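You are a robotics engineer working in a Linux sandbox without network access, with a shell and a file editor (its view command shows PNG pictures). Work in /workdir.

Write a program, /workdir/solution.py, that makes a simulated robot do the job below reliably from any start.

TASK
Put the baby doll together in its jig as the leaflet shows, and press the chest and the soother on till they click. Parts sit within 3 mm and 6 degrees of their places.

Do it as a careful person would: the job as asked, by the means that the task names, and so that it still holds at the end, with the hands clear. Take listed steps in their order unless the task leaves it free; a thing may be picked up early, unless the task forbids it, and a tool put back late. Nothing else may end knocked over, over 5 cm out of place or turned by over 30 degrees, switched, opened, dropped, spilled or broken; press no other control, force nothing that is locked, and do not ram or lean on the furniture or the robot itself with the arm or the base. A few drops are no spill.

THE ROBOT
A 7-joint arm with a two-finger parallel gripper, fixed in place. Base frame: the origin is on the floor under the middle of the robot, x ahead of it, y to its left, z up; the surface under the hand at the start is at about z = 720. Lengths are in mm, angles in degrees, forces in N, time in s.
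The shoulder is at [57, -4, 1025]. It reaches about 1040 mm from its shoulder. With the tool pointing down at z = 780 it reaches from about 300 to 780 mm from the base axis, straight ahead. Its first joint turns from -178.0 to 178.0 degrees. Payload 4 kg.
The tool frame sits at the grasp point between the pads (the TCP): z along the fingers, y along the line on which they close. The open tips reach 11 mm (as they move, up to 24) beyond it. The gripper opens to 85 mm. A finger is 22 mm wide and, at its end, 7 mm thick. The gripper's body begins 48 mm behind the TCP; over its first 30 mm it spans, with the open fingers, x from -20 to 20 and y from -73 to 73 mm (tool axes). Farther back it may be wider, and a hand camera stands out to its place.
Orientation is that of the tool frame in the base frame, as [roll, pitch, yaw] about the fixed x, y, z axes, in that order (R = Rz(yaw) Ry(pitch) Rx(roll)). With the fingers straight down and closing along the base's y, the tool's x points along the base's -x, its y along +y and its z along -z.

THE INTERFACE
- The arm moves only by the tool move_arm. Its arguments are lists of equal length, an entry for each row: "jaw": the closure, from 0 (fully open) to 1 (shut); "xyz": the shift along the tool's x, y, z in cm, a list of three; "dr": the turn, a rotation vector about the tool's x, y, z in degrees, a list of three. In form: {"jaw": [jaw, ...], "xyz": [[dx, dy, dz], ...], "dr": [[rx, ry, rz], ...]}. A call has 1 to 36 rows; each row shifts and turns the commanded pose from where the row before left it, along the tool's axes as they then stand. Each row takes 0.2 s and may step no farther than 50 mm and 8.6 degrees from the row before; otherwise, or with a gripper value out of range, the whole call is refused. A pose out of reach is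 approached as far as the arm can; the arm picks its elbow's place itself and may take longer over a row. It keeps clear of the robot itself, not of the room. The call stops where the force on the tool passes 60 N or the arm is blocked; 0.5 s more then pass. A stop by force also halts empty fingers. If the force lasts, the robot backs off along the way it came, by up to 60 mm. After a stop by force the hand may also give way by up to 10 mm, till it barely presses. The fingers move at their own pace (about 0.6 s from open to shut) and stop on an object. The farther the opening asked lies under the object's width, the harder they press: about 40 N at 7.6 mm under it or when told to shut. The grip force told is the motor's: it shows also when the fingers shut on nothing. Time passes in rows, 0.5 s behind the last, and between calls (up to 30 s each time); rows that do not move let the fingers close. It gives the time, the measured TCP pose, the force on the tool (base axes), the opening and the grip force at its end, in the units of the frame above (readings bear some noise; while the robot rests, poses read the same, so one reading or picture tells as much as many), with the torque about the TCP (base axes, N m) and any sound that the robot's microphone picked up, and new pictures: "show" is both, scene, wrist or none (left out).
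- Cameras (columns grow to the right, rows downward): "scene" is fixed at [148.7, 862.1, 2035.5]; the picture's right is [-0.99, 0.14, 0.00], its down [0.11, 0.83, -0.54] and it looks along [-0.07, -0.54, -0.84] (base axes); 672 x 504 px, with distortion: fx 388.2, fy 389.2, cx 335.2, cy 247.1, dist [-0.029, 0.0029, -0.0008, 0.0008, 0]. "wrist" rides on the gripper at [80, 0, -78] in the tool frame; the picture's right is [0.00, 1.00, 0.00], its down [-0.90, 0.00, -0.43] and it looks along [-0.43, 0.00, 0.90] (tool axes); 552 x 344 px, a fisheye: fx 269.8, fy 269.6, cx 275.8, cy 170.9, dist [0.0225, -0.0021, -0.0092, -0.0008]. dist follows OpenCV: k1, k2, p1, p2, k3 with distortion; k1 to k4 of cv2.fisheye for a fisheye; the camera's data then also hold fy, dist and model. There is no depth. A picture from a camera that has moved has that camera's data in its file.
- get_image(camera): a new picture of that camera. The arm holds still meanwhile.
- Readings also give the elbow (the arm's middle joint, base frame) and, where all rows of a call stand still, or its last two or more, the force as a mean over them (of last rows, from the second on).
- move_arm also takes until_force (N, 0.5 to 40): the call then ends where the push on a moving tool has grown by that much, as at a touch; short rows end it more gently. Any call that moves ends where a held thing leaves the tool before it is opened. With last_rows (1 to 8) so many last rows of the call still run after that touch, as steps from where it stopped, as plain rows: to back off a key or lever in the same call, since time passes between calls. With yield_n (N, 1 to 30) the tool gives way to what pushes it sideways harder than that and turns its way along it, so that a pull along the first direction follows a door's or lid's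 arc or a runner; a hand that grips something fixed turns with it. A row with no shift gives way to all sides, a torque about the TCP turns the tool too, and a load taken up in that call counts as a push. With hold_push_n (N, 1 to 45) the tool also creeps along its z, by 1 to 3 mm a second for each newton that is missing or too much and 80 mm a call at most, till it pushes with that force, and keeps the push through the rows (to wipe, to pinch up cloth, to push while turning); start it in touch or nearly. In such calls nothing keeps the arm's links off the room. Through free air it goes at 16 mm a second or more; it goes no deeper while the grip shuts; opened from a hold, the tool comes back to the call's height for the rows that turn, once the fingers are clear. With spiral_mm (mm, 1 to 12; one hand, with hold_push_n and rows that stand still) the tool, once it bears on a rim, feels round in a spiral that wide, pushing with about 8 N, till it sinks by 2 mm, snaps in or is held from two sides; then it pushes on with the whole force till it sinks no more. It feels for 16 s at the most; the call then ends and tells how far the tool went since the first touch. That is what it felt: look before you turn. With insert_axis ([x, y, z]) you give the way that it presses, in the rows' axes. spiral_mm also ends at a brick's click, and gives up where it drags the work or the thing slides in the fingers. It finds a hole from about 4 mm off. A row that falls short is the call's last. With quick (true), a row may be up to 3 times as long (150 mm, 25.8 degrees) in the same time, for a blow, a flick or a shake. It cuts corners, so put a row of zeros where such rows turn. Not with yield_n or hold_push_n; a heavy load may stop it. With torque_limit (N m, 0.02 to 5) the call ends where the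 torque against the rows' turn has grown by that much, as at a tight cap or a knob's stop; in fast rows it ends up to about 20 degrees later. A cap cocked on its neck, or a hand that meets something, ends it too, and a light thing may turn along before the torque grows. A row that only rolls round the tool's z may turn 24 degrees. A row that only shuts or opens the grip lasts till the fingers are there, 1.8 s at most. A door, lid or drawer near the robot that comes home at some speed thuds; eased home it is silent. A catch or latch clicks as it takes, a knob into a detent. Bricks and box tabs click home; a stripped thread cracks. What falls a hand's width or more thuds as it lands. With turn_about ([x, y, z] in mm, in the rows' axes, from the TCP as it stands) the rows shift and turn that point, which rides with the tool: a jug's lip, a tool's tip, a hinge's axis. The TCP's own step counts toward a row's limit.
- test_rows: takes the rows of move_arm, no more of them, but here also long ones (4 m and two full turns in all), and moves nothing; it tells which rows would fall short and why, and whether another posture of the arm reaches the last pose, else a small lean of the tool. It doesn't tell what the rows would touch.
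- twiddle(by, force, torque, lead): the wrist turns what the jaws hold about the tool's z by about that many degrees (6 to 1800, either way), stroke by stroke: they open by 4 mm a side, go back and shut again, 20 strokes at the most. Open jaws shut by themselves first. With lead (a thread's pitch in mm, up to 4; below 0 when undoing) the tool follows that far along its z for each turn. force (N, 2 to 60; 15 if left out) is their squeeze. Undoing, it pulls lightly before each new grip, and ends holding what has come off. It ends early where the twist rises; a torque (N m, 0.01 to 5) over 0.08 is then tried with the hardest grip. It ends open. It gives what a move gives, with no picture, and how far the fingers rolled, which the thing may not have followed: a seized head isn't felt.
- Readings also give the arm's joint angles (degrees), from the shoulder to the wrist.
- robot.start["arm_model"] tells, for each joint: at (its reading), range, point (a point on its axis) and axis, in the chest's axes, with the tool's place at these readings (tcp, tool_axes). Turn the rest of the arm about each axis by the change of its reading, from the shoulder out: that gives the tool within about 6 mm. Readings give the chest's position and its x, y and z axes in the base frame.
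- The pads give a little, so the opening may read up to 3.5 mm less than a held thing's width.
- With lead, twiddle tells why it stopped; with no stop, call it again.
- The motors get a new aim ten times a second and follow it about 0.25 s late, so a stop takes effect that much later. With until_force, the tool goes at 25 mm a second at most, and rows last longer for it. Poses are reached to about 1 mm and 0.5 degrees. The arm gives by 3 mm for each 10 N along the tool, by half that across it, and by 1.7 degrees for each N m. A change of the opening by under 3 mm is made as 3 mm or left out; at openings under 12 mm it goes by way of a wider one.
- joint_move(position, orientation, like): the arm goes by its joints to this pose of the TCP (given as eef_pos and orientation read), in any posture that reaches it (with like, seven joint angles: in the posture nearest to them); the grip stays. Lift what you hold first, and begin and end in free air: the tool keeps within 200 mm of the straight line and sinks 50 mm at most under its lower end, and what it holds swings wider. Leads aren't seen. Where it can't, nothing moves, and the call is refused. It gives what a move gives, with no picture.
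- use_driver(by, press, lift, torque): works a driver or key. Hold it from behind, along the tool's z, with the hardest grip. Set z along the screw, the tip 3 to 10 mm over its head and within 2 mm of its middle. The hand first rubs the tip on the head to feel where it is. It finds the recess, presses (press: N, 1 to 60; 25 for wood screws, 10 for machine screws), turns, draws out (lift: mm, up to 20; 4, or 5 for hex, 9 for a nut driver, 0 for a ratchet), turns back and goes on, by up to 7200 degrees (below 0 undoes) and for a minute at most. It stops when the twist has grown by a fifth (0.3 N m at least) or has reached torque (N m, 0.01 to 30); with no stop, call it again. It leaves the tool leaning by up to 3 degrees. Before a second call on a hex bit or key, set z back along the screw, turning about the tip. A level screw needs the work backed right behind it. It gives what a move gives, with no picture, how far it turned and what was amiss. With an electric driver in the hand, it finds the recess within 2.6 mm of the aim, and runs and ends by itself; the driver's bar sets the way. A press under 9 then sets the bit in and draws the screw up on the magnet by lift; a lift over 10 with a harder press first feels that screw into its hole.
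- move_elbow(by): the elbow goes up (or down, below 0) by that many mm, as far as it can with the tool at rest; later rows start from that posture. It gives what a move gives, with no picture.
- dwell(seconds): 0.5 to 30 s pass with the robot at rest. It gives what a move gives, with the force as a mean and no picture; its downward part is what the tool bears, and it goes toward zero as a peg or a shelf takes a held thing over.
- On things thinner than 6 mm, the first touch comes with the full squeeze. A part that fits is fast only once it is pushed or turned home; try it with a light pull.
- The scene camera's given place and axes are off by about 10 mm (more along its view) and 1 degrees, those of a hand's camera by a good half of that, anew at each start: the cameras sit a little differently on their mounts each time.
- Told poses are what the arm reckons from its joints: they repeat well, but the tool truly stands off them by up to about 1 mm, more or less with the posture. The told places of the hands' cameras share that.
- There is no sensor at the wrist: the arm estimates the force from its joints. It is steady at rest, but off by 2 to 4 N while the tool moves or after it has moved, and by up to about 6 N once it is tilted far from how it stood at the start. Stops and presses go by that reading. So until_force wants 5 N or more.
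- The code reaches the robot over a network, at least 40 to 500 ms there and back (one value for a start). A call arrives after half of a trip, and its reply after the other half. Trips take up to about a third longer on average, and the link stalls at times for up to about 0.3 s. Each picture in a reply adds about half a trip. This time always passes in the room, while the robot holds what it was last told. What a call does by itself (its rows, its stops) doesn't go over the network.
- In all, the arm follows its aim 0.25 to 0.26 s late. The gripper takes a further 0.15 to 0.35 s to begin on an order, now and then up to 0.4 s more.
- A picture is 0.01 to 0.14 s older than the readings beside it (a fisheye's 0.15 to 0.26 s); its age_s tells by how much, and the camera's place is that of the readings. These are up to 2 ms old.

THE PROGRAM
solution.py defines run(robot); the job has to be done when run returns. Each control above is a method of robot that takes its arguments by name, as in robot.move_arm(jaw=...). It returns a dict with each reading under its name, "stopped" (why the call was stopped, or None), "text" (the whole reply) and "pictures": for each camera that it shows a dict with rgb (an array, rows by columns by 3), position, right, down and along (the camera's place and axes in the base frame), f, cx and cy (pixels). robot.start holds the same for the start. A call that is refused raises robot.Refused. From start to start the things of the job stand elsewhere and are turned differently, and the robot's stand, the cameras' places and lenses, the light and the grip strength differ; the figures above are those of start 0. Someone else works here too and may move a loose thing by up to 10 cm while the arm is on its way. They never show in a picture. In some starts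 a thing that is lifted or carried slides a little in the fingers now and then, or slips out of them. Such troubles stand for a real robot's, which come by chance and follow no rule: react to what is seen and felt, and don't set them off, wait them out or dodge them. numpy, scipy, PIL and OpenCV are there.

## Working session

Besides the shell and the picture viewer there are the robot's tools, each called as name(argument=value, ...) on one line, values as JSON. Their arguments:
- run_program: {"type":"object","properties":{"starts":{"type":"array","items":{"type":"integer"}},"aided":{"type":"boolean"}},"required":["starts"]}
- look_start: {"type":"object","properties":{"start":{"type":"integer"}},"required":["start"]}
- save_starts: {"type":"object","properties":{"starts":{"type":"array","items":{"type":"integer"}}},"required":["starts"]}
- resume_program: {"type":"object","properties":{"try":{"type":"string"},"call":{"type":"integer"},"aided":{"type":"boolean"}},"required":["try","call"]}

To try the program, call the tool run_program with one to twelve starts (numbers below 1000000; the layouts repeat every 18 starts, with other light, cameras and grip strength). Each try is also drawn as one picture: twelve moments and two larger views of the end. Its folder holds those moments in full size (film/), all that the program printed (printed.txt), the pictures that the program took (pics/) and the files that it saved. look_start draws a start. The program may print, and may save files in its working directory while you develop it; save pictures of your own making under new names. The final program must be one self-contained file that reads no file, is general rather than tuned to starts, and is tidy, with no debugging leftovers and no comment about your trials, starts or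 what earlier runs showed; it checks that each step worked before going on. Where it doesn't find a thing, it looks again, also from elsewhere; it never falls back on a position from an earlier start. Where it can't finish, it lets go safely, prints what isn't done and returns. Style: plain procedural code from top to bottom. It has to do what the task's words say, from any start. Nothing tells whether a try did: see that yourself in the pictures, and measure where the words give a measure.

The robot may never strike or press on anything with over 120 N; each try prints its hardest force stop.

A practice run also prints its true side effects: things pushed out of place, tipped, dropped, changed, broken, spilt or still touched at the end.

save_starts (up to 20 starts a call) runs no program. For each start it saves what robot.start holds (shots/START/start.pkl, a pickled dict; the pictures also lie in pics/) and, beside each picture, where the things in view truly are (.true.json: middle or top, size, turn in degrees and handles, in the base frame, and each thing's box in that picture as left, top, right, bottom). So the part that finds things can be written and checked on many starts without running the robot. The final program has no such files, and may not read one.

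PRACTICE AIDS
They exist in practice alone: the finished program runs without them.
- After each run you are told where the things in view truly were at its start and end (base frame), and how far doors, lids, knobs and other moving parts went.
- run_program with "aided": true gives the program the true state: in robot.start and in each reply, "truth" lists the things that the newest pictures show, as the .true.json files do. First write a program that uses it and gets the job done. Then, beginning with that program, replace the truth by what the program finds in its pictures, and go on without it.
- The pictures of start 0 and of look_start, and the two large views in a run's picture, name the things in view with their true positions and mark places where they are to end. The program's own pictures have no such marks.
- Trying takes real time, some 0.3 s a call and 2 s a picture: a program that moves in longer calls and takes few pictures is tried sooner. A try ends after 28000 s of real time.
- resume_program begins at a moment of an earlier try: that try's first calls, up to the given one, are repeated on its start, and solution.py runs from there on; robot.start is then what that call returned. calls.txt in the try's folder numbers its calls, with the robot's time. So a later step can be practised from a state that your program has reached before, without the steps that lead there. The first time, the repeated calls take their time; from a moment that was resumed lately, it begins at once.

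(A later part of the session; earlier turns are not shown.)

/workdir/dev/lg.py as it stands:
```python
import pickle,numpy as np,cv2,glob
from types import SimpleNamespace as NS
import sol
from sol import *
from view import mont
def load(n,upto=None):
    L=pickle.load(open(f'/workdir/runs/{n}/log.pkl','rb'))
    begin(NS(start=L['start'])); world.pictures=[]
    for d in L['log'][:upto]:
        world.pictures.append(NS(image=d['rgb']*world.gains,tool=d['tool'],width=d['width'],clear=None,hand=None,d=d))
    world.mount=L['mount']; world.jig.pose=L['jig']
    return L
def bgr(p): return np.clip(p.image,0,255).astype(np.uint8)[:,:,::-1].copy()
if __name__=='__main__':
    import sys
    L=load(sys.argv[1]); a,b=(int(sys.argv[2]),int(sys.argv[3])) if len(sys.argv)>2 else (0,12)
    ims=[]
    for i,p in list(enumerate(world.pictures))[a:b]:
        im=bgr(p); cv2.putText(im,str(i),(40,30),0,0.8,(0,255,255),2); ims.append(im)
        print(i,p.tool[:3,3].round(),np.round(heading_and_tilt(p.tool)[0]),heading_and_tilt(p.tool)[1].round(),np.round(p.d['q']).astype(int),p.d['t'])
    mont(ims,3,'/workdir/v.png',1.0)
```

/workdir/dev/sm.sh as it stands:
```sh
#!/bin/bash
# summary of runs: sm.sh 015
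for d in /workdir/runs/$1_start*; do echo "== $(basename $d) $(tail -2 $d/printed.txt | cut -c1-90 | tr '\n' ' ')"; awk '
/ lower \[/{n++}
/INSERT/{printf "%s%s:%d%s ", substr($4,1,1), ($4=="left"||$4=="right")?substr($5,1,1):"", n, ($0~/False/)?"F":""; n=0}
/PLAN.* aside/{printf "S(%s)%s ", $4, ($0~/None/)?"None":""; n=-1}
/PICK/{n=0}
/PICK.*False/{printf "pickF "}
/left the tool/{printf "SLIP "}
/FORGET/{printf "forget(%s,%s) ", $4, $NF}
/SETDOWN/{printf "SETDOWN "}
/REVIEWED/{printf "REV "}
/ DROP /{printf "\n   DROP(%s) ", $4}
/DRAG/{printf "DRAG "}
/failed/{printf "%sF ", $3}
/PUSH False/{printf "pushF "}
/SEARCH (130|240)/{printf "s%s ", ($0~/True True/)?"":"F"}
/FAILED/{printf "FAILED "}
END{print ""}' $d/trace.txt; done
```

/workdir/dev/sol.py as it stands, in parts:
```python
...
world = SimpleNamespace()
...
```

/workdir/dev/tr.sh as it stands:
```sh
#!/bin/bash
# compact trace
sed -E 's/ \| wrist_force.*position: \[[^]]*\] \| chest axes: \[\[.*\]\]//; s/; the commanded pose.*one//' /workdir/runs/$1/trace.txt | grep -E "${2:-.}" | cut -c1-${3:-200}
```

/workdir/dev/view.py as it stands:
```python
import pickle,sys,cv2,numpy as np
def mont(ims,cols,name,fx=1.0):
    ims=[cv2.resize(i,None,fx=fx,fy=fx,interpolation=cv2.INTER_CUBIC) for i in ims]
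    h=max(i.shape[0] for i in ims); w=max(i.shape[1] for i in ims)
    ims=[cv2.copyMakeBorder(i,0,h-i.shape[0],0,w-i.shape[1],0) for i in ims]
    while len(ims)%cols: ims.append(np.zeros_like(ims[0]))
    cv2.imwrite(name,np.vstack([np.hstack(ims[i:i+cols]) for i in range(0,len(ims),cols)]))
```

```bash
cd /workdir; dev/sm.sh 020; F="PLAN|PICK|EXAM|SEARCH|send|INSERT|FORGET|DROP|FAILED|failed"; dev/tr.sh 020_start112 "$F" 170 | awk '/DROP/{f=1} f' | grep -v "True level at" | head -60
```

```text
== 020_start112 Not done: not in place: weight, weight, drum, right leg, left leg, right arm, left arm, he cpu 138 sim 1398.6 pics 240 
b:2 pickF s s REV 
   DROP(weight) forget(weight,transfer) sF forget(weight,examine) s s s REV s S(weight)None S(left) s S(weight)None s S(weight) 
   DROP(weight) forget(weight,transfer) s REV s S(weight)None S(soother) 
   DROP(soother) forget(soother,transfer) s s s REV s S(weight)None s S(weight) s S(weight)None s S(soother) s S(weight)None S(soother) s S(weight)None S(soother) s S(weight)None S(soother) s S(weight)None S(soother) s S(weight)None S(soother) s S(weight)None S(soother) s S(weight)None S(soother) s S(weight)None S(soother) s S(weight)None S(soother) FAILED 
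== 020_start113 Not done: not in place: soother. cpu 203 sim 2182.4 pics 266 
s b:1 
   DROP(weight) forget(weight,transfer) s REV s S(weight) w:1 
   DROP(weight) forget(weight,transfer) s REV w:1 
   DROP(drum) forget(drum,transfer) s REV s S(drum) d:1 rl:1 ll:1 ra:1 S(left) la:1 h:1 c:1 
   DROP(soother) forget(soother,transfer) s s REV s S(soother) pickF s REV s S(soother) s s:4F s:4F SETDOWN forget(soother,transfer) s REV s S(soother) s S(soother) s S(soother) s S(soother) s S(soother) s S(soother) s S(soother) s S(soother) s S(soother) s S(soother) s S(soother) s S(soother) FAILED 
== 020_start114 The doll is together; the chest and the soother have clicked. cpu 99 sim 1248.5 pics 195 
s S(weight) 
   DROP(weight) forget(weight,transfer) s REV b:1 w:1 
   DROP(weight) forget(weight,transfer) s s REV s S(weight) w:1 SLIP 
   DROP(drum) forget(drum,transfer) s REV d:1 rl:1 ll:1 S(right) ra:1 la:1 h:1 c:1 
   DROP(soother) forget(soother,transfer) s REV s s:1 
== 020_start115 The doll is together; the chest and the soother have clicked. cpu 183 sim 1970.4 pics 279 
b:1 
   DROP(weight) forget(weight,transfer) s s TRAVELF TRAVELF REV s S(weight) s w:9F w:1 
   DROP(weight) forget(weight,transfer) s TRAVELF TRAVELF TRAVELF s TRAVELF TRAVELF TRAVELF s s s REV s s S(weight) w:1 
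   DROP(drum) forget(drum,transfer) s s REV s S(drum) s S(drum) d:1 rl:1 ll:1 ra:1 la:1 h:1 S(chest) c:1 
   DROP(soother) forget(soother,transfer) s REV s S(soother) s S(soother) pickF s REV s S(soother) s S(soother) s S(soother) pickF s s REV s S(soother) CARRYF forget(soother,transfer) s REV s S(soother) pickF s s REV s s:1 
== 020_start116 The doll is together; the chest and the soother have clicked. cpu 128 sim 1472.4 pics 224 
S(weight) 
   DROP(weight) forget(weight,transfer) s s REV b:1 w:1 
   DROP(weight) forget(weight,transfer) s s REV s S(weight) s w:3 s S(drum) 
   DROP(drum) forget(drum,transfer) s REV s S(drum) d:1 rl:1 ll:1 ra:2 la:1 h:1 c:1 
   DROP(soother) forget(soother,transfer) sF forget(soother,examine) sF REV pickF s REV s S(soother) SLIP forget(soother,transfer) s REV s s:1 
== 020_start117 Not done: not in place: weight, drum, right leg, left leg, right arm, left arm, head, ches cpu 111 sim 983.4 pics 170 
b:1 
   DROP(weight) forget(weight,transfer) s s REV w:1 
   DROP(weight) forget(weight,transfer) sF forget(weight,examine) s s REV s S(weight)None S(soother) 
   DROP(soother) forget(soother,transfer) sF forget(soother,examine) s s REV s s s S(weight)None S(left) s s s s S(weight)None S(left) s S(weight)None S(left) s s s s FAILED 
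== 020_start21 Not done: not in place: soother. cpu 185 sim 1856.4 pics 288 
b:1 
   DROP(weight) forget(weight,transfer) s s REV s S(weight) pickF s REV s S(weight) w:1 
   DROP(weight) forget(weight,transfer) s REV s S(weight) w:1 
   DROP(drum) forget(drum,transfer) s REV d:1 rl:1 ll:1 ra:1 la:1 h:1 c:1 
   DROP(soother) forget(soother,transfer) s REV s S(soother)None REV s S(soother)None REV s S(soother)None REV s S(soother)None REV s S(soother)None REV s S(soother)None REV s S(soother)None REV s S(soother)None REV s S(soother)None REV s S(soother)None REV s S(soother)None REV s S(soother)None REV s S(soother)None REV s S(soother)None REV s S(soother)None REV FAILED 
== 020_start25 The doll is together; the chest and the soother have clicked. cpu 117 sim 1416.3 pics 217 
b:3 
   DROP(weight) forget(weight,transfer) s s REV s S(weight) w:1 
   DROP(weight) forget(weight,transfer) s s s s s REV s S(weight) s w:2 
   DROP(drum) forget(drum,transfer) s REV s S(drum) s S(drum) d:4 rl:1 ll:1 ra:1 la:1 h:1 S(chest) c:1 
   DROP(soother) forget(soother,transfer) s REV s:1 
[298 p52] DROP weight [653.0, -16.0, 781.0]
[305 p52] FORGET weight transfer
[315 p55] SEARCH 130 True False 2s weight False t0 ERR [-15.9, 0.0, 37.7] yaw  truetilt 89
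[315 p55] FORGET weight examine
[326 p58] SEARCH 240 True True 5s weight True t97 ERR [-0.2, -0.0, 0.2] yaw  truetilt 89
[341 p61] SEARCH 130 True True 2s weight True t96 ERR [-0.7, -0.0, -0.2] yaw  truetilt 89
[341 p61] EXAM weight True  at [668.0, -16.0, 744.0] tilt 96
[355 p64] SEARCH 130 True True 2s weight True t0 ERR [0.2, -0.1, -0.4] yaw  truetilt 0
[355 p64] EXAM weight True  at [728.0, -145.0, 745.0] tilt 0
[435 p85] SEARCH 130 True True 1s weight True t96 ERR [-0.4, -0.2, -0.4] yaw  truetilt 89
[435 p85] EXAM weight True  at [669.0, -16.0, 744.0] tilt 96
[435 p85] PLAN weight aside 0.3s None
[444 p87] PLAN left leg aside 1.3s cost 0 pick [636.0, -179.0, 745.0] h-72 t0 grip [37.0, 7.7, 25.1] place [482.0, -293.0, 746.0] h-60 t0 parttilt 0
[460 p88] PICK left leg True w 23.1 f 38.3
[495 p93] SEARCH 130 True True 1s weight True t89 ERR [-0.5, -0.1, -0.0] yaw  truetilt 89
[495 p93] EXAM weight True  at [669.0, -16.0, 744.0] tilt 89
[495 p93] PLAN weight aside 0.3s None
[508 p96] SEARCH 130 True True 2s weight True t0 ERR [0.2, -0.0, -0.7] yaw  truetilt 0
[508 p96] EXAM weight True  at [728.0, -145.0, 744.0] tilt 0
[508 p96] PLAN weight aside 1.8s cost 0 pick [732.0, -143.0, 767.0] h-150 t0 grip [-5.0, 0.0, 36.1] place [614.0, -238.0, 757.0] h-150 t0 parttilt 0
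[530 p97] PICK weight True w 16.0 f 38.3
[532 p97] DROP weight [692.0, -174.0, 780.0]
[538 p97] FORGET weight transfer
[550 p100] SEARCH 130 True True 2s weight True t91 ERR [0.3, 0.2, -1.5] yaw  truetilt 90
[550 p100] EXAM weight True  at [662.0, -185.0, 726.0] tilt 89
[637 p121] SEARCH 130 True True 2s weight True t91 ERR [-0.7, -0.5, 0.5] yaw  truetilt 89
[637 p121] EXAM weight True  at [668.0, -17.0, 745.0] tilt 89
[637 p121] PLAN weight aside 0.3s None
[646 p123] PLAN soother aside 2.3s cost 0 pick [518.0, -27.0, 747.0] h0 t0 grip [0.0, 0.0, 26.2] place [500.0, -40.0, 746.0] h0 t0 parttilt 0
[661 p124] PICK soother True w 13.7 f 37.5
[663 p124] DROP soother [509.0, -34.0, 752.0]
[669 p124] FORGET soother transfer
[681 p127] SEARCH 130 True True 3s soother True t98 ERR [0.2, -0.4, -0.9] yaw  truetilt 98
[696 p130] SEARCH 130 True True 3s soother True t99 ERR [0.3, -0.4, -0.6] yaw  truetilt 98
[696 p130] EXAM soother True  at [498.0, 12.0, 726.0] tilt 99
[712 p133] SEARCH 130 True True 2s weight True t89 ERR [0.6, -0.2, -1.3] yaw  truetilt 90
[712 p133] EXAM weight True  at [662.0, -185.0, 727.0] tilt 90
[784 p152] SEARCH 130 True True 1s weight True t89 ERR [-0.8, -0.3, 0.5] yaw  truetilt 89
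[784 p152] EXAM weight True  at [668.0, -16.0, 744.0] tilt 89
[784 p152] PLAN weight aside 0.3s None
[798 p155] SEARCH 130 True True 2s weight True t92 ERR [0.3, -0.2, -0.4] yaw  truetilt 90
[798 p155] EXAM weight True  at [663.0, -185.0, 727.0] tilt 90
[798 p155] PLAN weight aside 0.7s cost 0 pick [639.0, -195.0, 744.0] h23 t54 grip [17.4, 0.0, 38.4] place [619.0, -225.0, 759.0] h60 t36 parttilt 0
[815 p156] PICK weight True w 16.0 f 37.5
[849 p161] SEARCH 130 True True 1s weight True t89 ERR [-0.9, -0.2, 0.6] yaw  truetilt 89
[849 p161] EXAM weight True  at [668.0, -16.0, 745.0] tilt 89
[849 p161] PLAN weight aside 0.3s None
[862 p164] SEARCH 130 True True 3s soother True t100 ERR [0.4, -0.2, -0.5] yaw  truetilt 98
[862 p164] EXAM soother True  at [498.0, 12.0, 726.0] tilt 100
[862 p164] PLAN soother aside 0.9s cost 0 pick [503.0, -5.0, 745.0] h104 t52 grip [21.5, 0.0, 21.6] place [489.0, 29.0, 746.0] h120 t48 parttilt 0
[879 p165] PICK soother True w 12.4 f 37.8
[914 p170] SEARCH 130 True True 1s weight True t97 ERR [-0.4, -0.4, -0.2] yaw  truetilt 89
[914 p170] EXAM weight True  at [669.0, -16.0, 744.0] tilt 98
[914 p170] PLAN weight aside 0.3s None
[922 p172] PLAN soother aside 1.9s cost 0 pick [499.0, 10.0, 747.0] h-0 t0 grip [0.0, 0.0, 26.2] place [500.0, 10.0, 746.0] h0 t0 parttilt 0
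[938 p173] PICK soother True w 13.7 f 37.6
[969 p178] SEARCH 130 True True 1s weight True t97 ERR [-0.4, 0.1, -0.1] yaw  truetilt 89
[969 p178] EXAM weight True  at [669.0, -16.0, 744.0] tilt 97
[969 p178] PLAN weight aside 0.3s None
[978 p180] PLAN soother aside 1.7s cost 0 pick [500.0, 9.0, 747.0] h-0 t0 grip [0.0, 0.0, 26.2] place [500.0, 10.0, 746.0] h0 t0 parttilt 0
```

```bash
cd /workdir; F="PLAN|PICK|EXAM|SEARCH|send|INSERT|FORGET|DROP|FAILED|failed"; dev/tr.sh 020_start117 "$F" 170 | awk '/DROP/{n++} n>=2' | grep -v "True level at" | head -50 | cut -c1-150; echo; dev/tr.sh 020_start21 "$F" 170 | awk '/DROP soother/{f=1} f' | head -8;  echo; dev/tr.sh 020_start113 "PLAN|PICK|EXAM|send|INSERT|DROP|see_in|lower" 170 | awk '/DROP soother/{f=1} f' | head -44; cat > dev/pv.py <<'E'
from lg import *
import sys
ims=[]
for a in sys.argv[1:]:
    r,*ks=a.split(':'); load(r)
    for k in ks:
        im=bgr(world.pictures[int(k)]); cv2.putText(im,r[4:]+' '+k,(40,30),0,0.6,(0,255,255),2); ims.append(im)
mont(ims,3,'/workdir/v.png',1.0)
E
cd dev; python3 pv.py 020_start112:83:84:85
```

```text
[368 p60] DROP weight [540.0, 70.0, 762.0]
[375 p60] FORGET weight transfer
[389 p63] SEARCH 130 True False 2s weight False t0 ERR [-130.3, -7.6, 13.3] yaw  truetilt 0
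[389 p63] FORGET weight examine
[401 p66] SEARCH 240 True True 5s weight True t95 ERR [-12.2, -120.3, -21.2] yaw  truetilt 0
[419 p69] SEARCH 130 True True 2s weight True t90 ERR [-10.8, -124.1, -20.4] yaw  truetilt 0
[419 p69] EXAM weight True  at [659.0, -46.0, 729.0] tilt 91
[507 p90] SEARCH 130 True True 2s weight True t88 ERR [-11.4, -124.7, -20.4] yaw  truetilt 0
[507 p90] EXAM weight True  at [659.0, -47.0, 729.0] tilt 89
[507 p90] PLAN weight aside 0.3s None
[516 p92] PLAN soother aside 3.2s cost 0 pick [589.0, 6.0, 755.0] h0 t0 grip [0.0, 0.0, 29.7] place [490.0, 190.0, 749.0] h0 t0 parttilt 0
[534 p93] PICK soother True w 13.3 f 38.1
[537 p93] DROP soother [519.0, 137.0, 743.0]
[544 p93] FORGET soother transfer
[558 p96] SEARCH 130 True False 3s soother False t0 ERR [-2.9, 47.3, 16.8] yaw  truetilt 44
[558 p96] FORGET soother examine
[570 p99] SEARCH 240 True True 9s soother True t43 ERR [-0.1, 0.7, -0.4] yaw  truetilt 44
[592 p102] SEARCH 130 True True 3s soother True t42 ERR [0.1, 0.4, -0.7] yaw  truetilt 44
[592 p102] EXAM soother True  at [522.0, 90.0, 726.0] tilt 42
[676 p121] SEARCH 130 True True 2s weight True t88 ERR [-11.0, -124.0, -20.4] yaw  truetilt 0
[691 p124] SEARCH 130 True True 2s weight True t83 ERR [-10.9, -123.9, -21.2] yaw  truetilt 0
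[706 p127] SEARCH 130 True True 2s weight True t89 ERR [-10.7, -124.4, -20.4] yaw  truetilt 0
[706 p127] EXAM weight True  at [659.0, -46.0, 729.0] tilt 89
[706 p127] PLAN weight aside 0.3s None
[716 p129] PLAN left leg aside 1.7s cost 0 pick [614.0, -135.0, 745.0] h-39 t0 grip [37.0, 7.7, 25.1] place [608.0, -153.0, 746.0] h-30 t0 parttilt 0
[732 p130] PICK left leg True w 23.0 f 38.2
[768 p135] SEARCH 130 True True 2s weight True t88 ERR [-10.8, -124.2, -20.5] yaw  truetilt 0
[783 p138] SEARCH 130 True True 2s weight True t89 ERR [-10.5, -124.3, -19.7] yaw  truetilt 0
[797 p141] SEARCH 130 True True 2s weight True t85 ERR [-10.6, -124.2, -20.1] yaw  truetilt 0
[812 p144] SEARCH 130 True True 2s weight True t84 ERR [-11.2, -124.1, -20.0] yaw  truetilt 0
[812 p144] EXAM weight True  at [659.0, -46.0, 729.0] tilt 84
[812 p144] PLAN weight aside 0.3s None
[822 p146] PLAN left leg aside 1.3s cost 0 pick [607.0, -152.0, 745.0] h-31 t0 grip [37.0, 7.7, 25.1] place [608.0, -153.0, 746.0] h-30 t0 parttilt 0
[839 p147] PICK left leg True w 23.0 f 37.8
[875 p152] SEARCH 130 True True 2s weight True t84 ERR [-10.8, -124.7, -20.0] yaw  truetilt 0
[875 p152] EXAM weight True  at [659.0, -47.0, 729.0] tilt 85
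[875 p152] PLAN weight aside 0.3s None
[885 p154] PLAN left leg aside 1.3s cost 0 pick [608.0, -153.0, 745.0] h-31 t0 grip [37.0, 7.7, 25.1] place [608.0, -153.0, 746.0] h-30 t0 parttilt 0
[901 p155] PICK left leg True w 23.0 f 37.2
[936 p160] SEARCH 130 True True 2s weight True t88 ERR [-10.8, -124.4, -20.2] yaw  truetilt 0
[951 p163] SEARCH 130 True True 2s weight True t86 ERR [-11.0, -124.4, -20.4] yaw  truetilt 0
[966 p166] SEARCH 130 True True 2s weight True t87 ERR [-10.6, -124.3, -20.4] yaw  truetilt 0
[980 p169] SEARCH 130 True True 2s weight True t85 ERR [-10.6, -124.3, -20.8] yaw  truetilt 0
[980 p169] EXAM weight False  at [659.0, -46.0, 728.0] tilt 85
[980 p169] FAILED weight

[1402 p207] DROP soother [685.0, 30.0, 788.0]
[1410 p207] FORGET soother transfer
[1421 p210] SEARCH 130 True True 3s soother True t99 ERR [0.3, -1.1, -1.1] yaw  truetilt 98
[1421 p210] EXAM soother True  at [718.0, 9.0, 731.0] tilt 99
[1452 p215] SEARCH 130 True True 3s soother True t98 ERR [0.3, -1.2, -0.3] yaw  truetilt 98
[1452 p215] EXAM soother True  at [718.0, 9.0, 732.0] tilt 99
[1452 p215] PLAN soother doll 0.8s None
[1452 p215] PLAN soother aside 0.9s None

[1270 p185] DROP soother [599.0, 39.0, 782.0]
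[1304 p191] EXAM soother True  at [516.0, 29.0, 727.0] tilt 96
[1327 p196] EXAM soother True  at [517.0, 29.0, 727.0] tilt 97
[1327 p196] PLAN soother doll 4.7s None
[1327 p196] PLAN soother aside 3.5s cost 0 pick [506.0, 28.0, 749.0] h-174 t25 grip [22.8, -0.0, 16.2] place [530.0, -72.0, 744.0] h-120 t60 parttilt 12
[1361 p197] PICK soother False w 22.7 f 0.1
[1375 p200] EXAM soother True  at [523.0, 22.0, 727.0] tilt 95
[1398 p205] EXAM soother True  at [524.0, 22.0, 727.0] tilt 97
[1398 p205] PLAN soother doll 4.6s None
[1398 p205] PLAN soother aside 3.2s cost 0 pick [512.0, 23.0, 748.0] h175 t25 grip [22.5, -0.0, 17.2] place [540.0, -120.0, 744.0] h90 t60 parttilt 12
[1421 p206] PICK soother True w 11.1 f 42.0
[1439 p206]   lower [-0.21, 0.7, -1.31] F [0.2, 0.9, -2.1] w 11.1
[1465 p209] EXAM soother True  at [539.0, -86.0, 727.0] tilt 99
[1465 p209] PLAN soother doll 1.8s cost 0 pick [537.0, -70.0, 746.0] h-86 t51 grip [21.5, 0.0, 21.6] place [656.0, 128.0, 800.0] h-90 t48 parttilt 0
[1488 p210] PICK soother True w 12.4 f 42.2
[1494 p211]   fit see_in_hand soother 1 sc 0.62 mv [-0.1, 0.5, 0.6] [0.0, -0.0, -0.0] ERR [-0.6, 1.0, 0.2] yaw  truetilt 2
[1494 p211]   fit see_in_hand soother 1 sc 0.72 mv [-0.1, 0.7, 0.8] [-0.4, 0.0, -0.0] ERR [-0.6, 1.2, 0.4] yaw  truetilt 2
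[1500 p211]   lower [-0.37, -0.33, 4.19] F [-1.7, 1.9, 0.9] w 12.4
[1506 p211]   lower [0.39, -0.16, 4.28] F [-1.7, 1.0, 1.1] w 12.4
[1512 p211]   lower [0.51, -0.57, 4.09] F [1.0, -1.0, 1.0] w 12.4
[1518 p211]   lower [0.7, -0.44, 4.29] F [0.1, 1.2, 0.5] w 12.4
[1519 p211] INSERT soother False [-0.06, -1.1, 6.62] ray [0.07, 0.99, -0.08]
[1521 p212]   fit see_in_hand soother 1 sc 0.46 mv [-0.2, 0.3, 0.4] [-0.0, -0.0, -0.0] ERR [-0.3, 1.6, -0.2] yaw  truetilt 1
[1521 p212]   fit see_in_hand soother 1 sc 0.48 mv [-0.1, 1.3, 0.5] [2.0, -0.0, 0.0] ERR [-0.2, 2.6, -0.1] yaw  truetilt 1
[1526 p212]   lower [0.68, -0.31, 3.78] F [0.3, 1.5, 0.5] w 12.4
[1532 p212]   lower [0.76, 0.37, 4.09] F [0.0, 0.7, -0.5] w 12.4
[1538 p212]   lower [0.77, 0.47, 4.09] F [-2.7, 1.9, 0.8] w 12.4
[1544 p212]   lower [0.99, 1.23, 3.99] F [-1.3, 0.2, -0.6] w 12.4
[1545 p212] INSERT soother False [-0.86, 0.12, 7.02] ray [0.07, 0.99, -0.07]
[1557 p212]   lower [-0.36, 1.14, -1.68] F [-0.4, 0.2, -0.5] w 12.4
[1581 p215] EXAM soother True  at [604.0, 292.0, 727.0] tilt 102
[1605 p220] EXAM soother True  at [604.0, 292.0, 728.0] tilt 102
[1605 p220] PLAN soother doll 1.1s None
[1605 p220] PLAN soother aside 1.2s cost 0 pick [608.0, 299.0, 748.0] h62 t6 grip [21.2, -0.0, 11.8] place [597.0, 283.0, 744.0] h30 t60 parttilt 36
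[1623 p221] PICK soother True w 13.5 f 42.0
[1634 p221]   lower [0.33, 0.3, -0.05] F [0.4, 1.6, -2.5] w 13.5
[1654 p224] EXAM soother True  at [619.0, 295.0, 727.0] tilt 99
[1654 p224] PLAN soother doll 0.7s None
[1654 p224] PLAN soother aside 1.0s cost 0 pick [625.0, 299.0, 747.0] h32 t3 grip [20.7, -0.0, 11.8] place [607.0, 283.0, 744.0] h30 t60 parttilt 36
[1673 p225] PICK soother True w 13.5 f 41.9
[1683 p225]   lower [0.1, 0.25, -0.62] F [-1.7, 2.0, -1.5] w 13.5
[1703 p228] EXAM soother True  at [627.0, 296.0, 727.0] tilt 101
[1703 p228] PLAN soother doll 0.7s None
[1703 p228] PLAN soother aside 0.8s cost 0 pick [633.0, 300.0, 747.0] h31 t5 grip [21.2, -0.0, 11.8] place [607.0, 283.0, 744.0] h30 t60 parttilt 36
```

```bash
cd /workdir/dev; python3 pv.py 020_start112:83:84:85 020_start117:88:89:90 020_start21:213:214:215 020_start113:222:223:224
```

```text
(no output)
```

View /workdir/v.png

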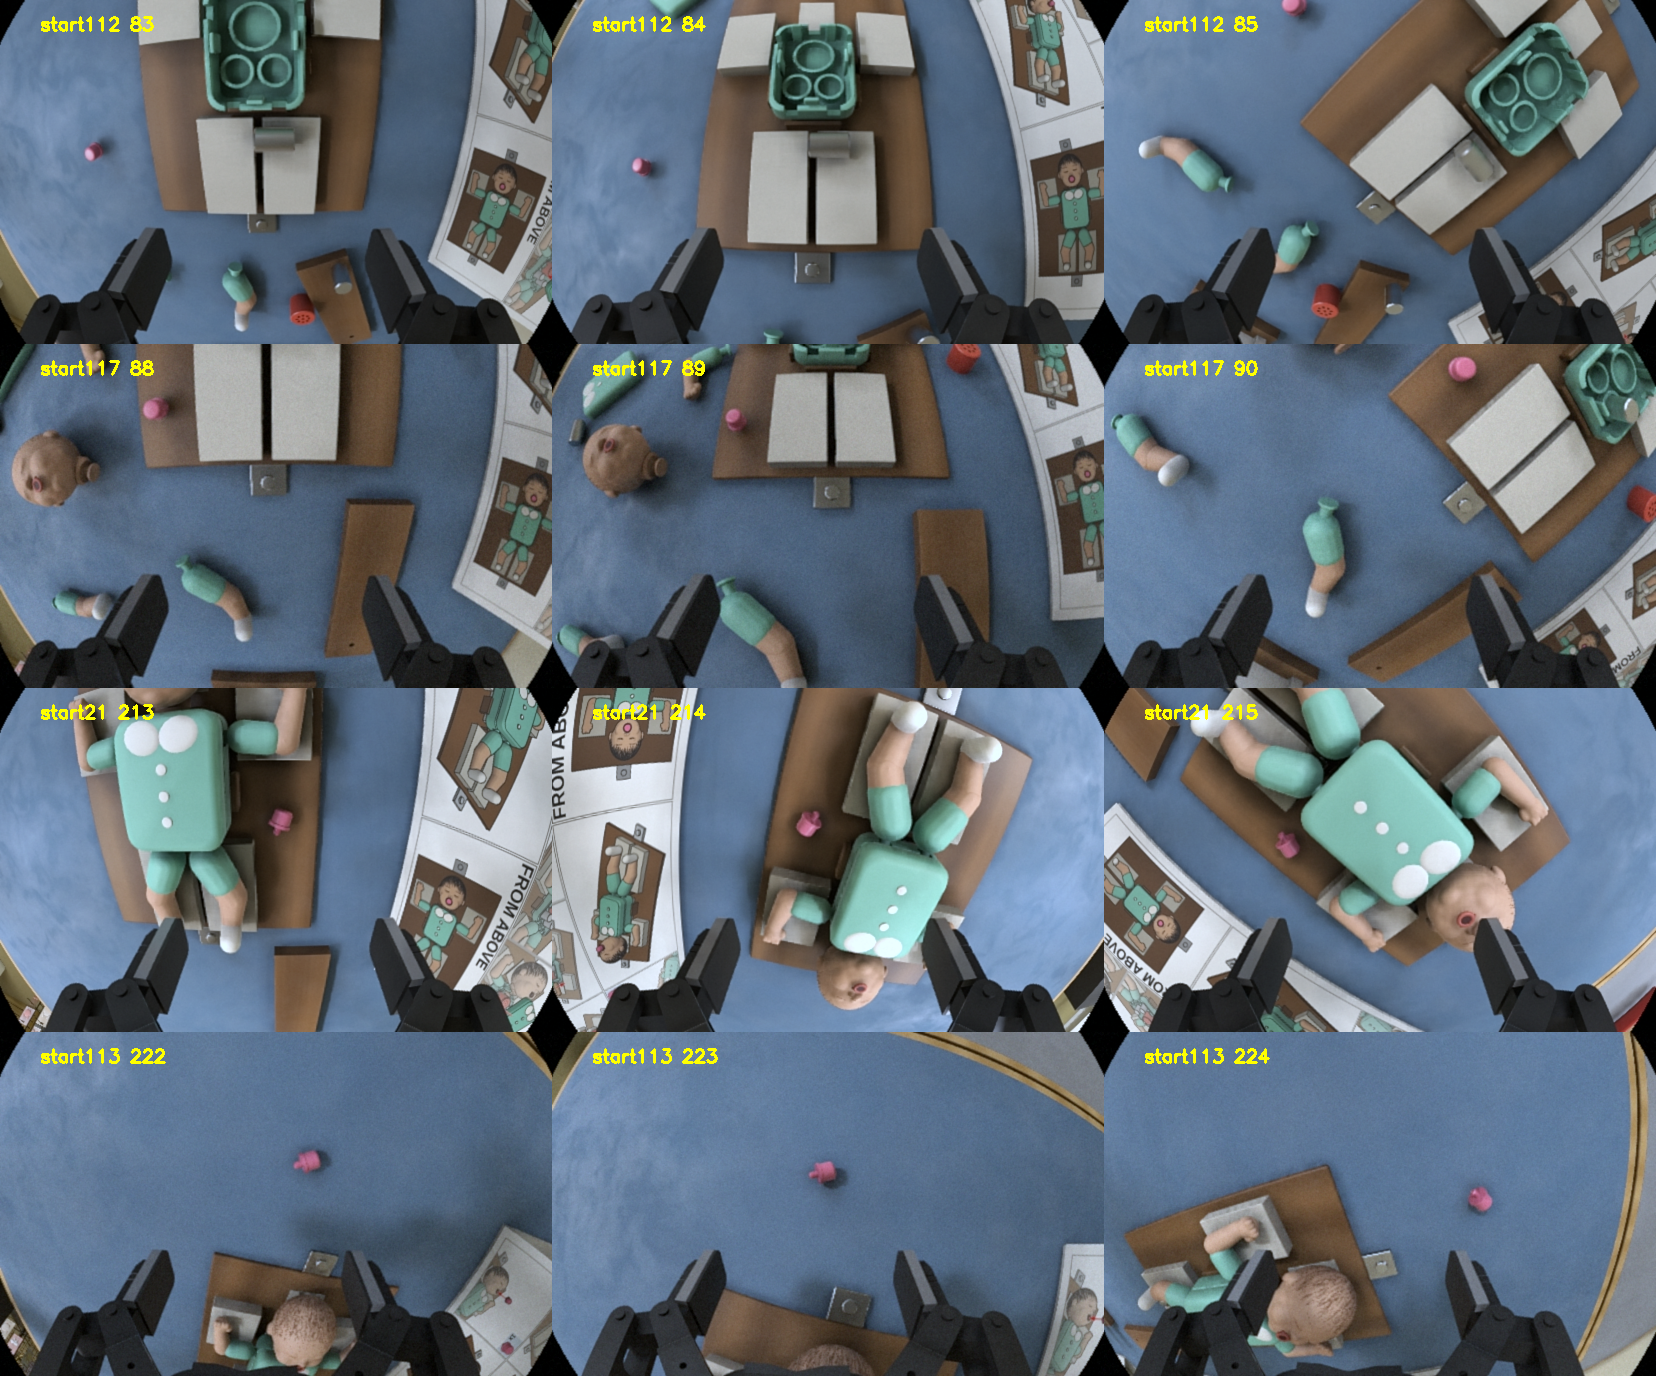

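```bash
cd /workdir; dev/tr.sh 020_start115 "PLAN|SEARCH|send|DROP|failed|posture|EXAM weight" 190 | awk '/DROP drum/{exit} 1' | tail -n +3 | head -60;  dev/tr.sh 020_start115 "PLAN|PICK|send|DROP|failed|EXAM" 190 | awk '/DROP soother/{f=1} f' | head -50
```

```text
[130 p22] EXAM weight True level at [606.0, -22.0, 738.0] tilt 0
[130 p22] PLAN weight doll 3.3s cost 0 pick [606.0, -22.0, 770.0] h75 t0 grip [0.0, 0.0, 45.1] place [670.0, 28.0, 781.0] h75 t0 parttilt 0
[150 p23] DROP weight [649.0, 11.0, 782.0]
[167 p26] SEARCH 130 True True 2s weight True t89 ERR [0.8, -0.1, -0.3] yaw  truetilt 90
[181 p29] SEARCH 130 True True 2s weight True t89 ERR [0.7, 0.4, -0.2] yaw  truetilt 90
[181 p29] EXAM weight True  at [598.0, -6.0, 733.0] tilt 90
[194 p31] EXAM weight True level at [697.0, -293.0, 733.0] tilt 0
[202 p32] TRAVEL failed
[205 p32] TRAVEL failed
[286 p52] SEARCH 130 True True 2s weight True t90 ERR [0.7, 0.3, -0.3] yaw  truetilt 90
[286 p52] EXAM weight True  at [598.0, -6.0, 733.0] tilt 90
[286 p52] PLAN weight aside 2.1s cost 0 pick [576.0, -6.0, 753.0] h1 t30 grip [20.0, 0.0, 34.6] place [528.0, -217.0, 760.0] h60 t48 parttilt 12
[332 p56] SEARCH 130 True True 1s weight True t0 
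[332 p56] EXAM weight True level at [522.0, -227.0, 733.0] tilt 0
[332 p56] PLAN weight doll 3.7s cost 0 pick [522.0, -227.0, 765.0] h-105 t0 grip [0.0, 0.0, 45.1] place [670.0, 28.0, 781.0] h-105 t0 parttilt 0
[428 p61] EXAM weight True  OFF [0.4, 0.6, 0.1] [0.1, -0.1, -15.1]
[443 p65] EXAM weight True level at [697.0, -293.0, 733.0] tilt 0
[443 p65] PLAN weight doll 4.6s cost 0 pick [697.0, -293.0, 762.0] h75 t0 grip [0.0, 0.0, 41.6] place [647.0, 28.0, 778.0] h150 t0 parttilt 0
[466 p66] DROP weight [676.0, -154.0, 769.0]
[484 p69] SEARCH 130 True True 2s weight True t0 ERR [-33.1, -92.8, 5.2] yaw  truetilt 90
[492 p70] TRAVEL failed
[494 p70] TRAVEL failed
[496 p70] TRAVEL failed
[505 p72] SEARCH 130 True True 1s weight True t0 ERR [-32.8, -93.1, 4.4] yaw  truetilt 90
[513 p73] TRAVEL failed
[516 p73] TRAVEL failed
[518 p73] TRAVEL failed
[527 p75] SEARCH 130 True True 2s weight True t0 ERR [-32.8, -93.0, 4.4] yaw  truetilt 90
[540 p78] SEARCH 130 True True 2s weight True t0 ERR [-32.6, -93.5, 3.0] yaw  truetilt 90
[540 p78] EXAM weight False level at [655.0, -219.0, 733.0] tilt 0
[574 p85] SEARCH 130 True True 6s left leg True t1 ERR [-0.4, 0.3, -1.4] yaw -0.3 truetilt 0
[642 p100] SEARCH 130 True True 2s weight True t89 ERR [0.3, 0.2, -0.3] yaw  truetilt 90
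[656 p103] SEARCH 130 True True 2s weight True t87 ERR [0.4, 0.8, -0.9] yaw  truetilt 90
[656 p103] EXAM weight True  at [688.0, -124.0, 727.0] tilt 93
[656 p103] PLAN weight aside 0.7s cost 0 pick [674.0, -142.0, 747.0] h50 t57 grip [21.1, 0.0, 35.0] place [541.0, -222.0, 755.0] h60 t36 parttilt 0
[695 p106] EXAM weight True level at [530.0, -240.0, 733.0] tilt 0
[695 p106] PLAN weight doll 4.6s cost 0 pick [530.0, -240.0, 762.0] h-15 t0 grip [0.0, 0.0, 41.6] place [647.0, 28.0, 778.0] h-30 t0 parttilt 0
[739 p110] EXAM weight True  OFF [0.3, -0.2, -0.2] [-0.3, -0.2, 60.2]
[756 p114] PLAN drum doll 1.9s cost 0 pick [791.0, -327.0, 763.0] h120 t24 grip [5.7, 0.0, 43.2] place [658.0, 61.0, 779.0] h90 t24 parttilt 0
[1453 p212] DROP soother [638.0, 27.0, 788.0]
[1470 p215] EXAM soother True  at [651.0, 32.0, 775.0] tilt 96
[1491 p220] EXAM soother True  at [651.0, 32.0, 775.0] tilt 97
[1491 p220] PLAN soother doll 0.8s None
[1491 p220] PLAN soother aside 1.1s cost 0 pick [660.0, 36.0, 796.0] h21 t13 grip [22.6, -0.0, 15.4] place [585.0, -169.0, 744.0] h30 t60 parttilt 24
[1509 p221] PICK soother True w 13.7 f 20.6
[1538 p224] EXAM soother True  at [607.0, -152.0, 727.0] tilt 98
[1538 p224] PLAN soother doll 1.4s None
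[1538 p224] PLAN soother aside 1.0s cost 0 pick [617.0, -146.0, 749.0] h31 t26 grip [22.8, -0.0, 16.2] place [582.0, -170.0, 743.0] h30 t60 parttilt 12
[1565 p225] PICK soother False w 22.8 f 0.0
[1577 p228] EXAM soother True  at [606.0, -153.0, 726.0] tilt 101
[1600 p233] EXAM soother True  at [606.0, -153.0, 726.0] tilt 102
[1600 p233] PLAN soother doll 1.1s None
[1600 p233] PLAN soother aside 1.1s cost 0 pick [614.0, -149.0, 748.0] h31 t30 grip [23.1, -0.0, 12.1] place [581.0, -171.0, 743.0] h30 t60 parttilt 12
[1618 p234] PICK soother True w 12.7 f 21.0
[1647 p237] EXAM soother True  at [614.0, -154.0, 727.0] tilt 100
[1647 p237] PLAN soother doll 1.1s None
[1647 p237] PLAN soother aside 1.0s cost 0 pick [624.0, -149.0, 748.0] h26 t16 grip [22.6, -0.0, 15.4] place [585.0, -169.0, 744.0] h30 t60 parttilt 24
[1664 p238] PICK soother True w 13.2 f 20.9
[1698 p241] EXAM soother True  at [611.0, -156.0, 727.0] tilt 99
[1698 p241] PLAN soother doll 1.5s None
[1698 p241] PLAN soother aside 1.1s cost 0 pick [620.0, -150.0, 748.0] h34 t27 grip [22.7, -0.0, 15.1] place [582.0, -170.0, 743.0] h30 t60 parttilt 12
[1721 p242] PICK soother False w 22.8 f 0.1
[1748 p248] EXAM soother True  at [555.0, -133.0, 727.0] tilt 100
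[1772 p253] EXAM soother True  at [555.0, -134.0, 727.0] tilt 100
[1772 p253] PLAN soother doll 2.5s None
[1772 p253] PLAN soother aside 1.8s cost 0 pick [564.0, -132.0, 749.0] h11 t28 grip [22.5, -0.0, 14.0] place [529.0, -150.0, 743.0] h0 t60 parttilt 12
[1792 p254]   send pick_up STOP stopped in row 1: the force on the tool passed its limit at  [] at [567.0, -131.0, 751.0] F [0.3, 0.8, 4.2] w 10.3
[1792 p254] PICK soother True w 10.3 f 1.3
[1797 p254] CARRY failed
[1820 p257] EXAM soother True  at [549.0, -134.0, 727.0] tilt 99
[1843 p262] EXAM soother True  at [549.0, -134.0, 726.0] tilt 97
[1843 p262] PLAN soother doll 2.6s None
[1843 p262] PLAN soother aside 1.6s cost 0 pick [560.0, -136.0, 748.0] h-8 t25 grip [22.8, -0.0, 16.2] place [522.0, -160.0, 743.0] h30 t60 parttilt 12
[1868 p263] PICK soother False w 22.8 f 0.1
[1896 p269] EXAM soother True  at [616.0, -192.0, 726.0] tilt 98
[1920 p274] EXAM soother True  at [616.0, -192.0, 726.0] tilt 101
[1920 p274] PLAN soother doll 1.8s cost 0 pick [607.0, -179.0, 744.0] h-54 t53 grip [20.7, 0.0, 20.9] place [659.0, 79.0, 799.0] h-90 t48 parttilt 0
[1942 p275] PICK soother True w 12.5 f 19.9
[1955 p276]   send lower STOP stopped in row 16: the force on the tool changed by as much  ['heard: snap'] at [658.0, 78.0, 799.0] F [2.8, -0.1, -0.7] w 12.5
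[1970 p278] EXAM soother True  OFF [0.4, 0.2, -0.6] [2.0, 0.7, 0.3]
```

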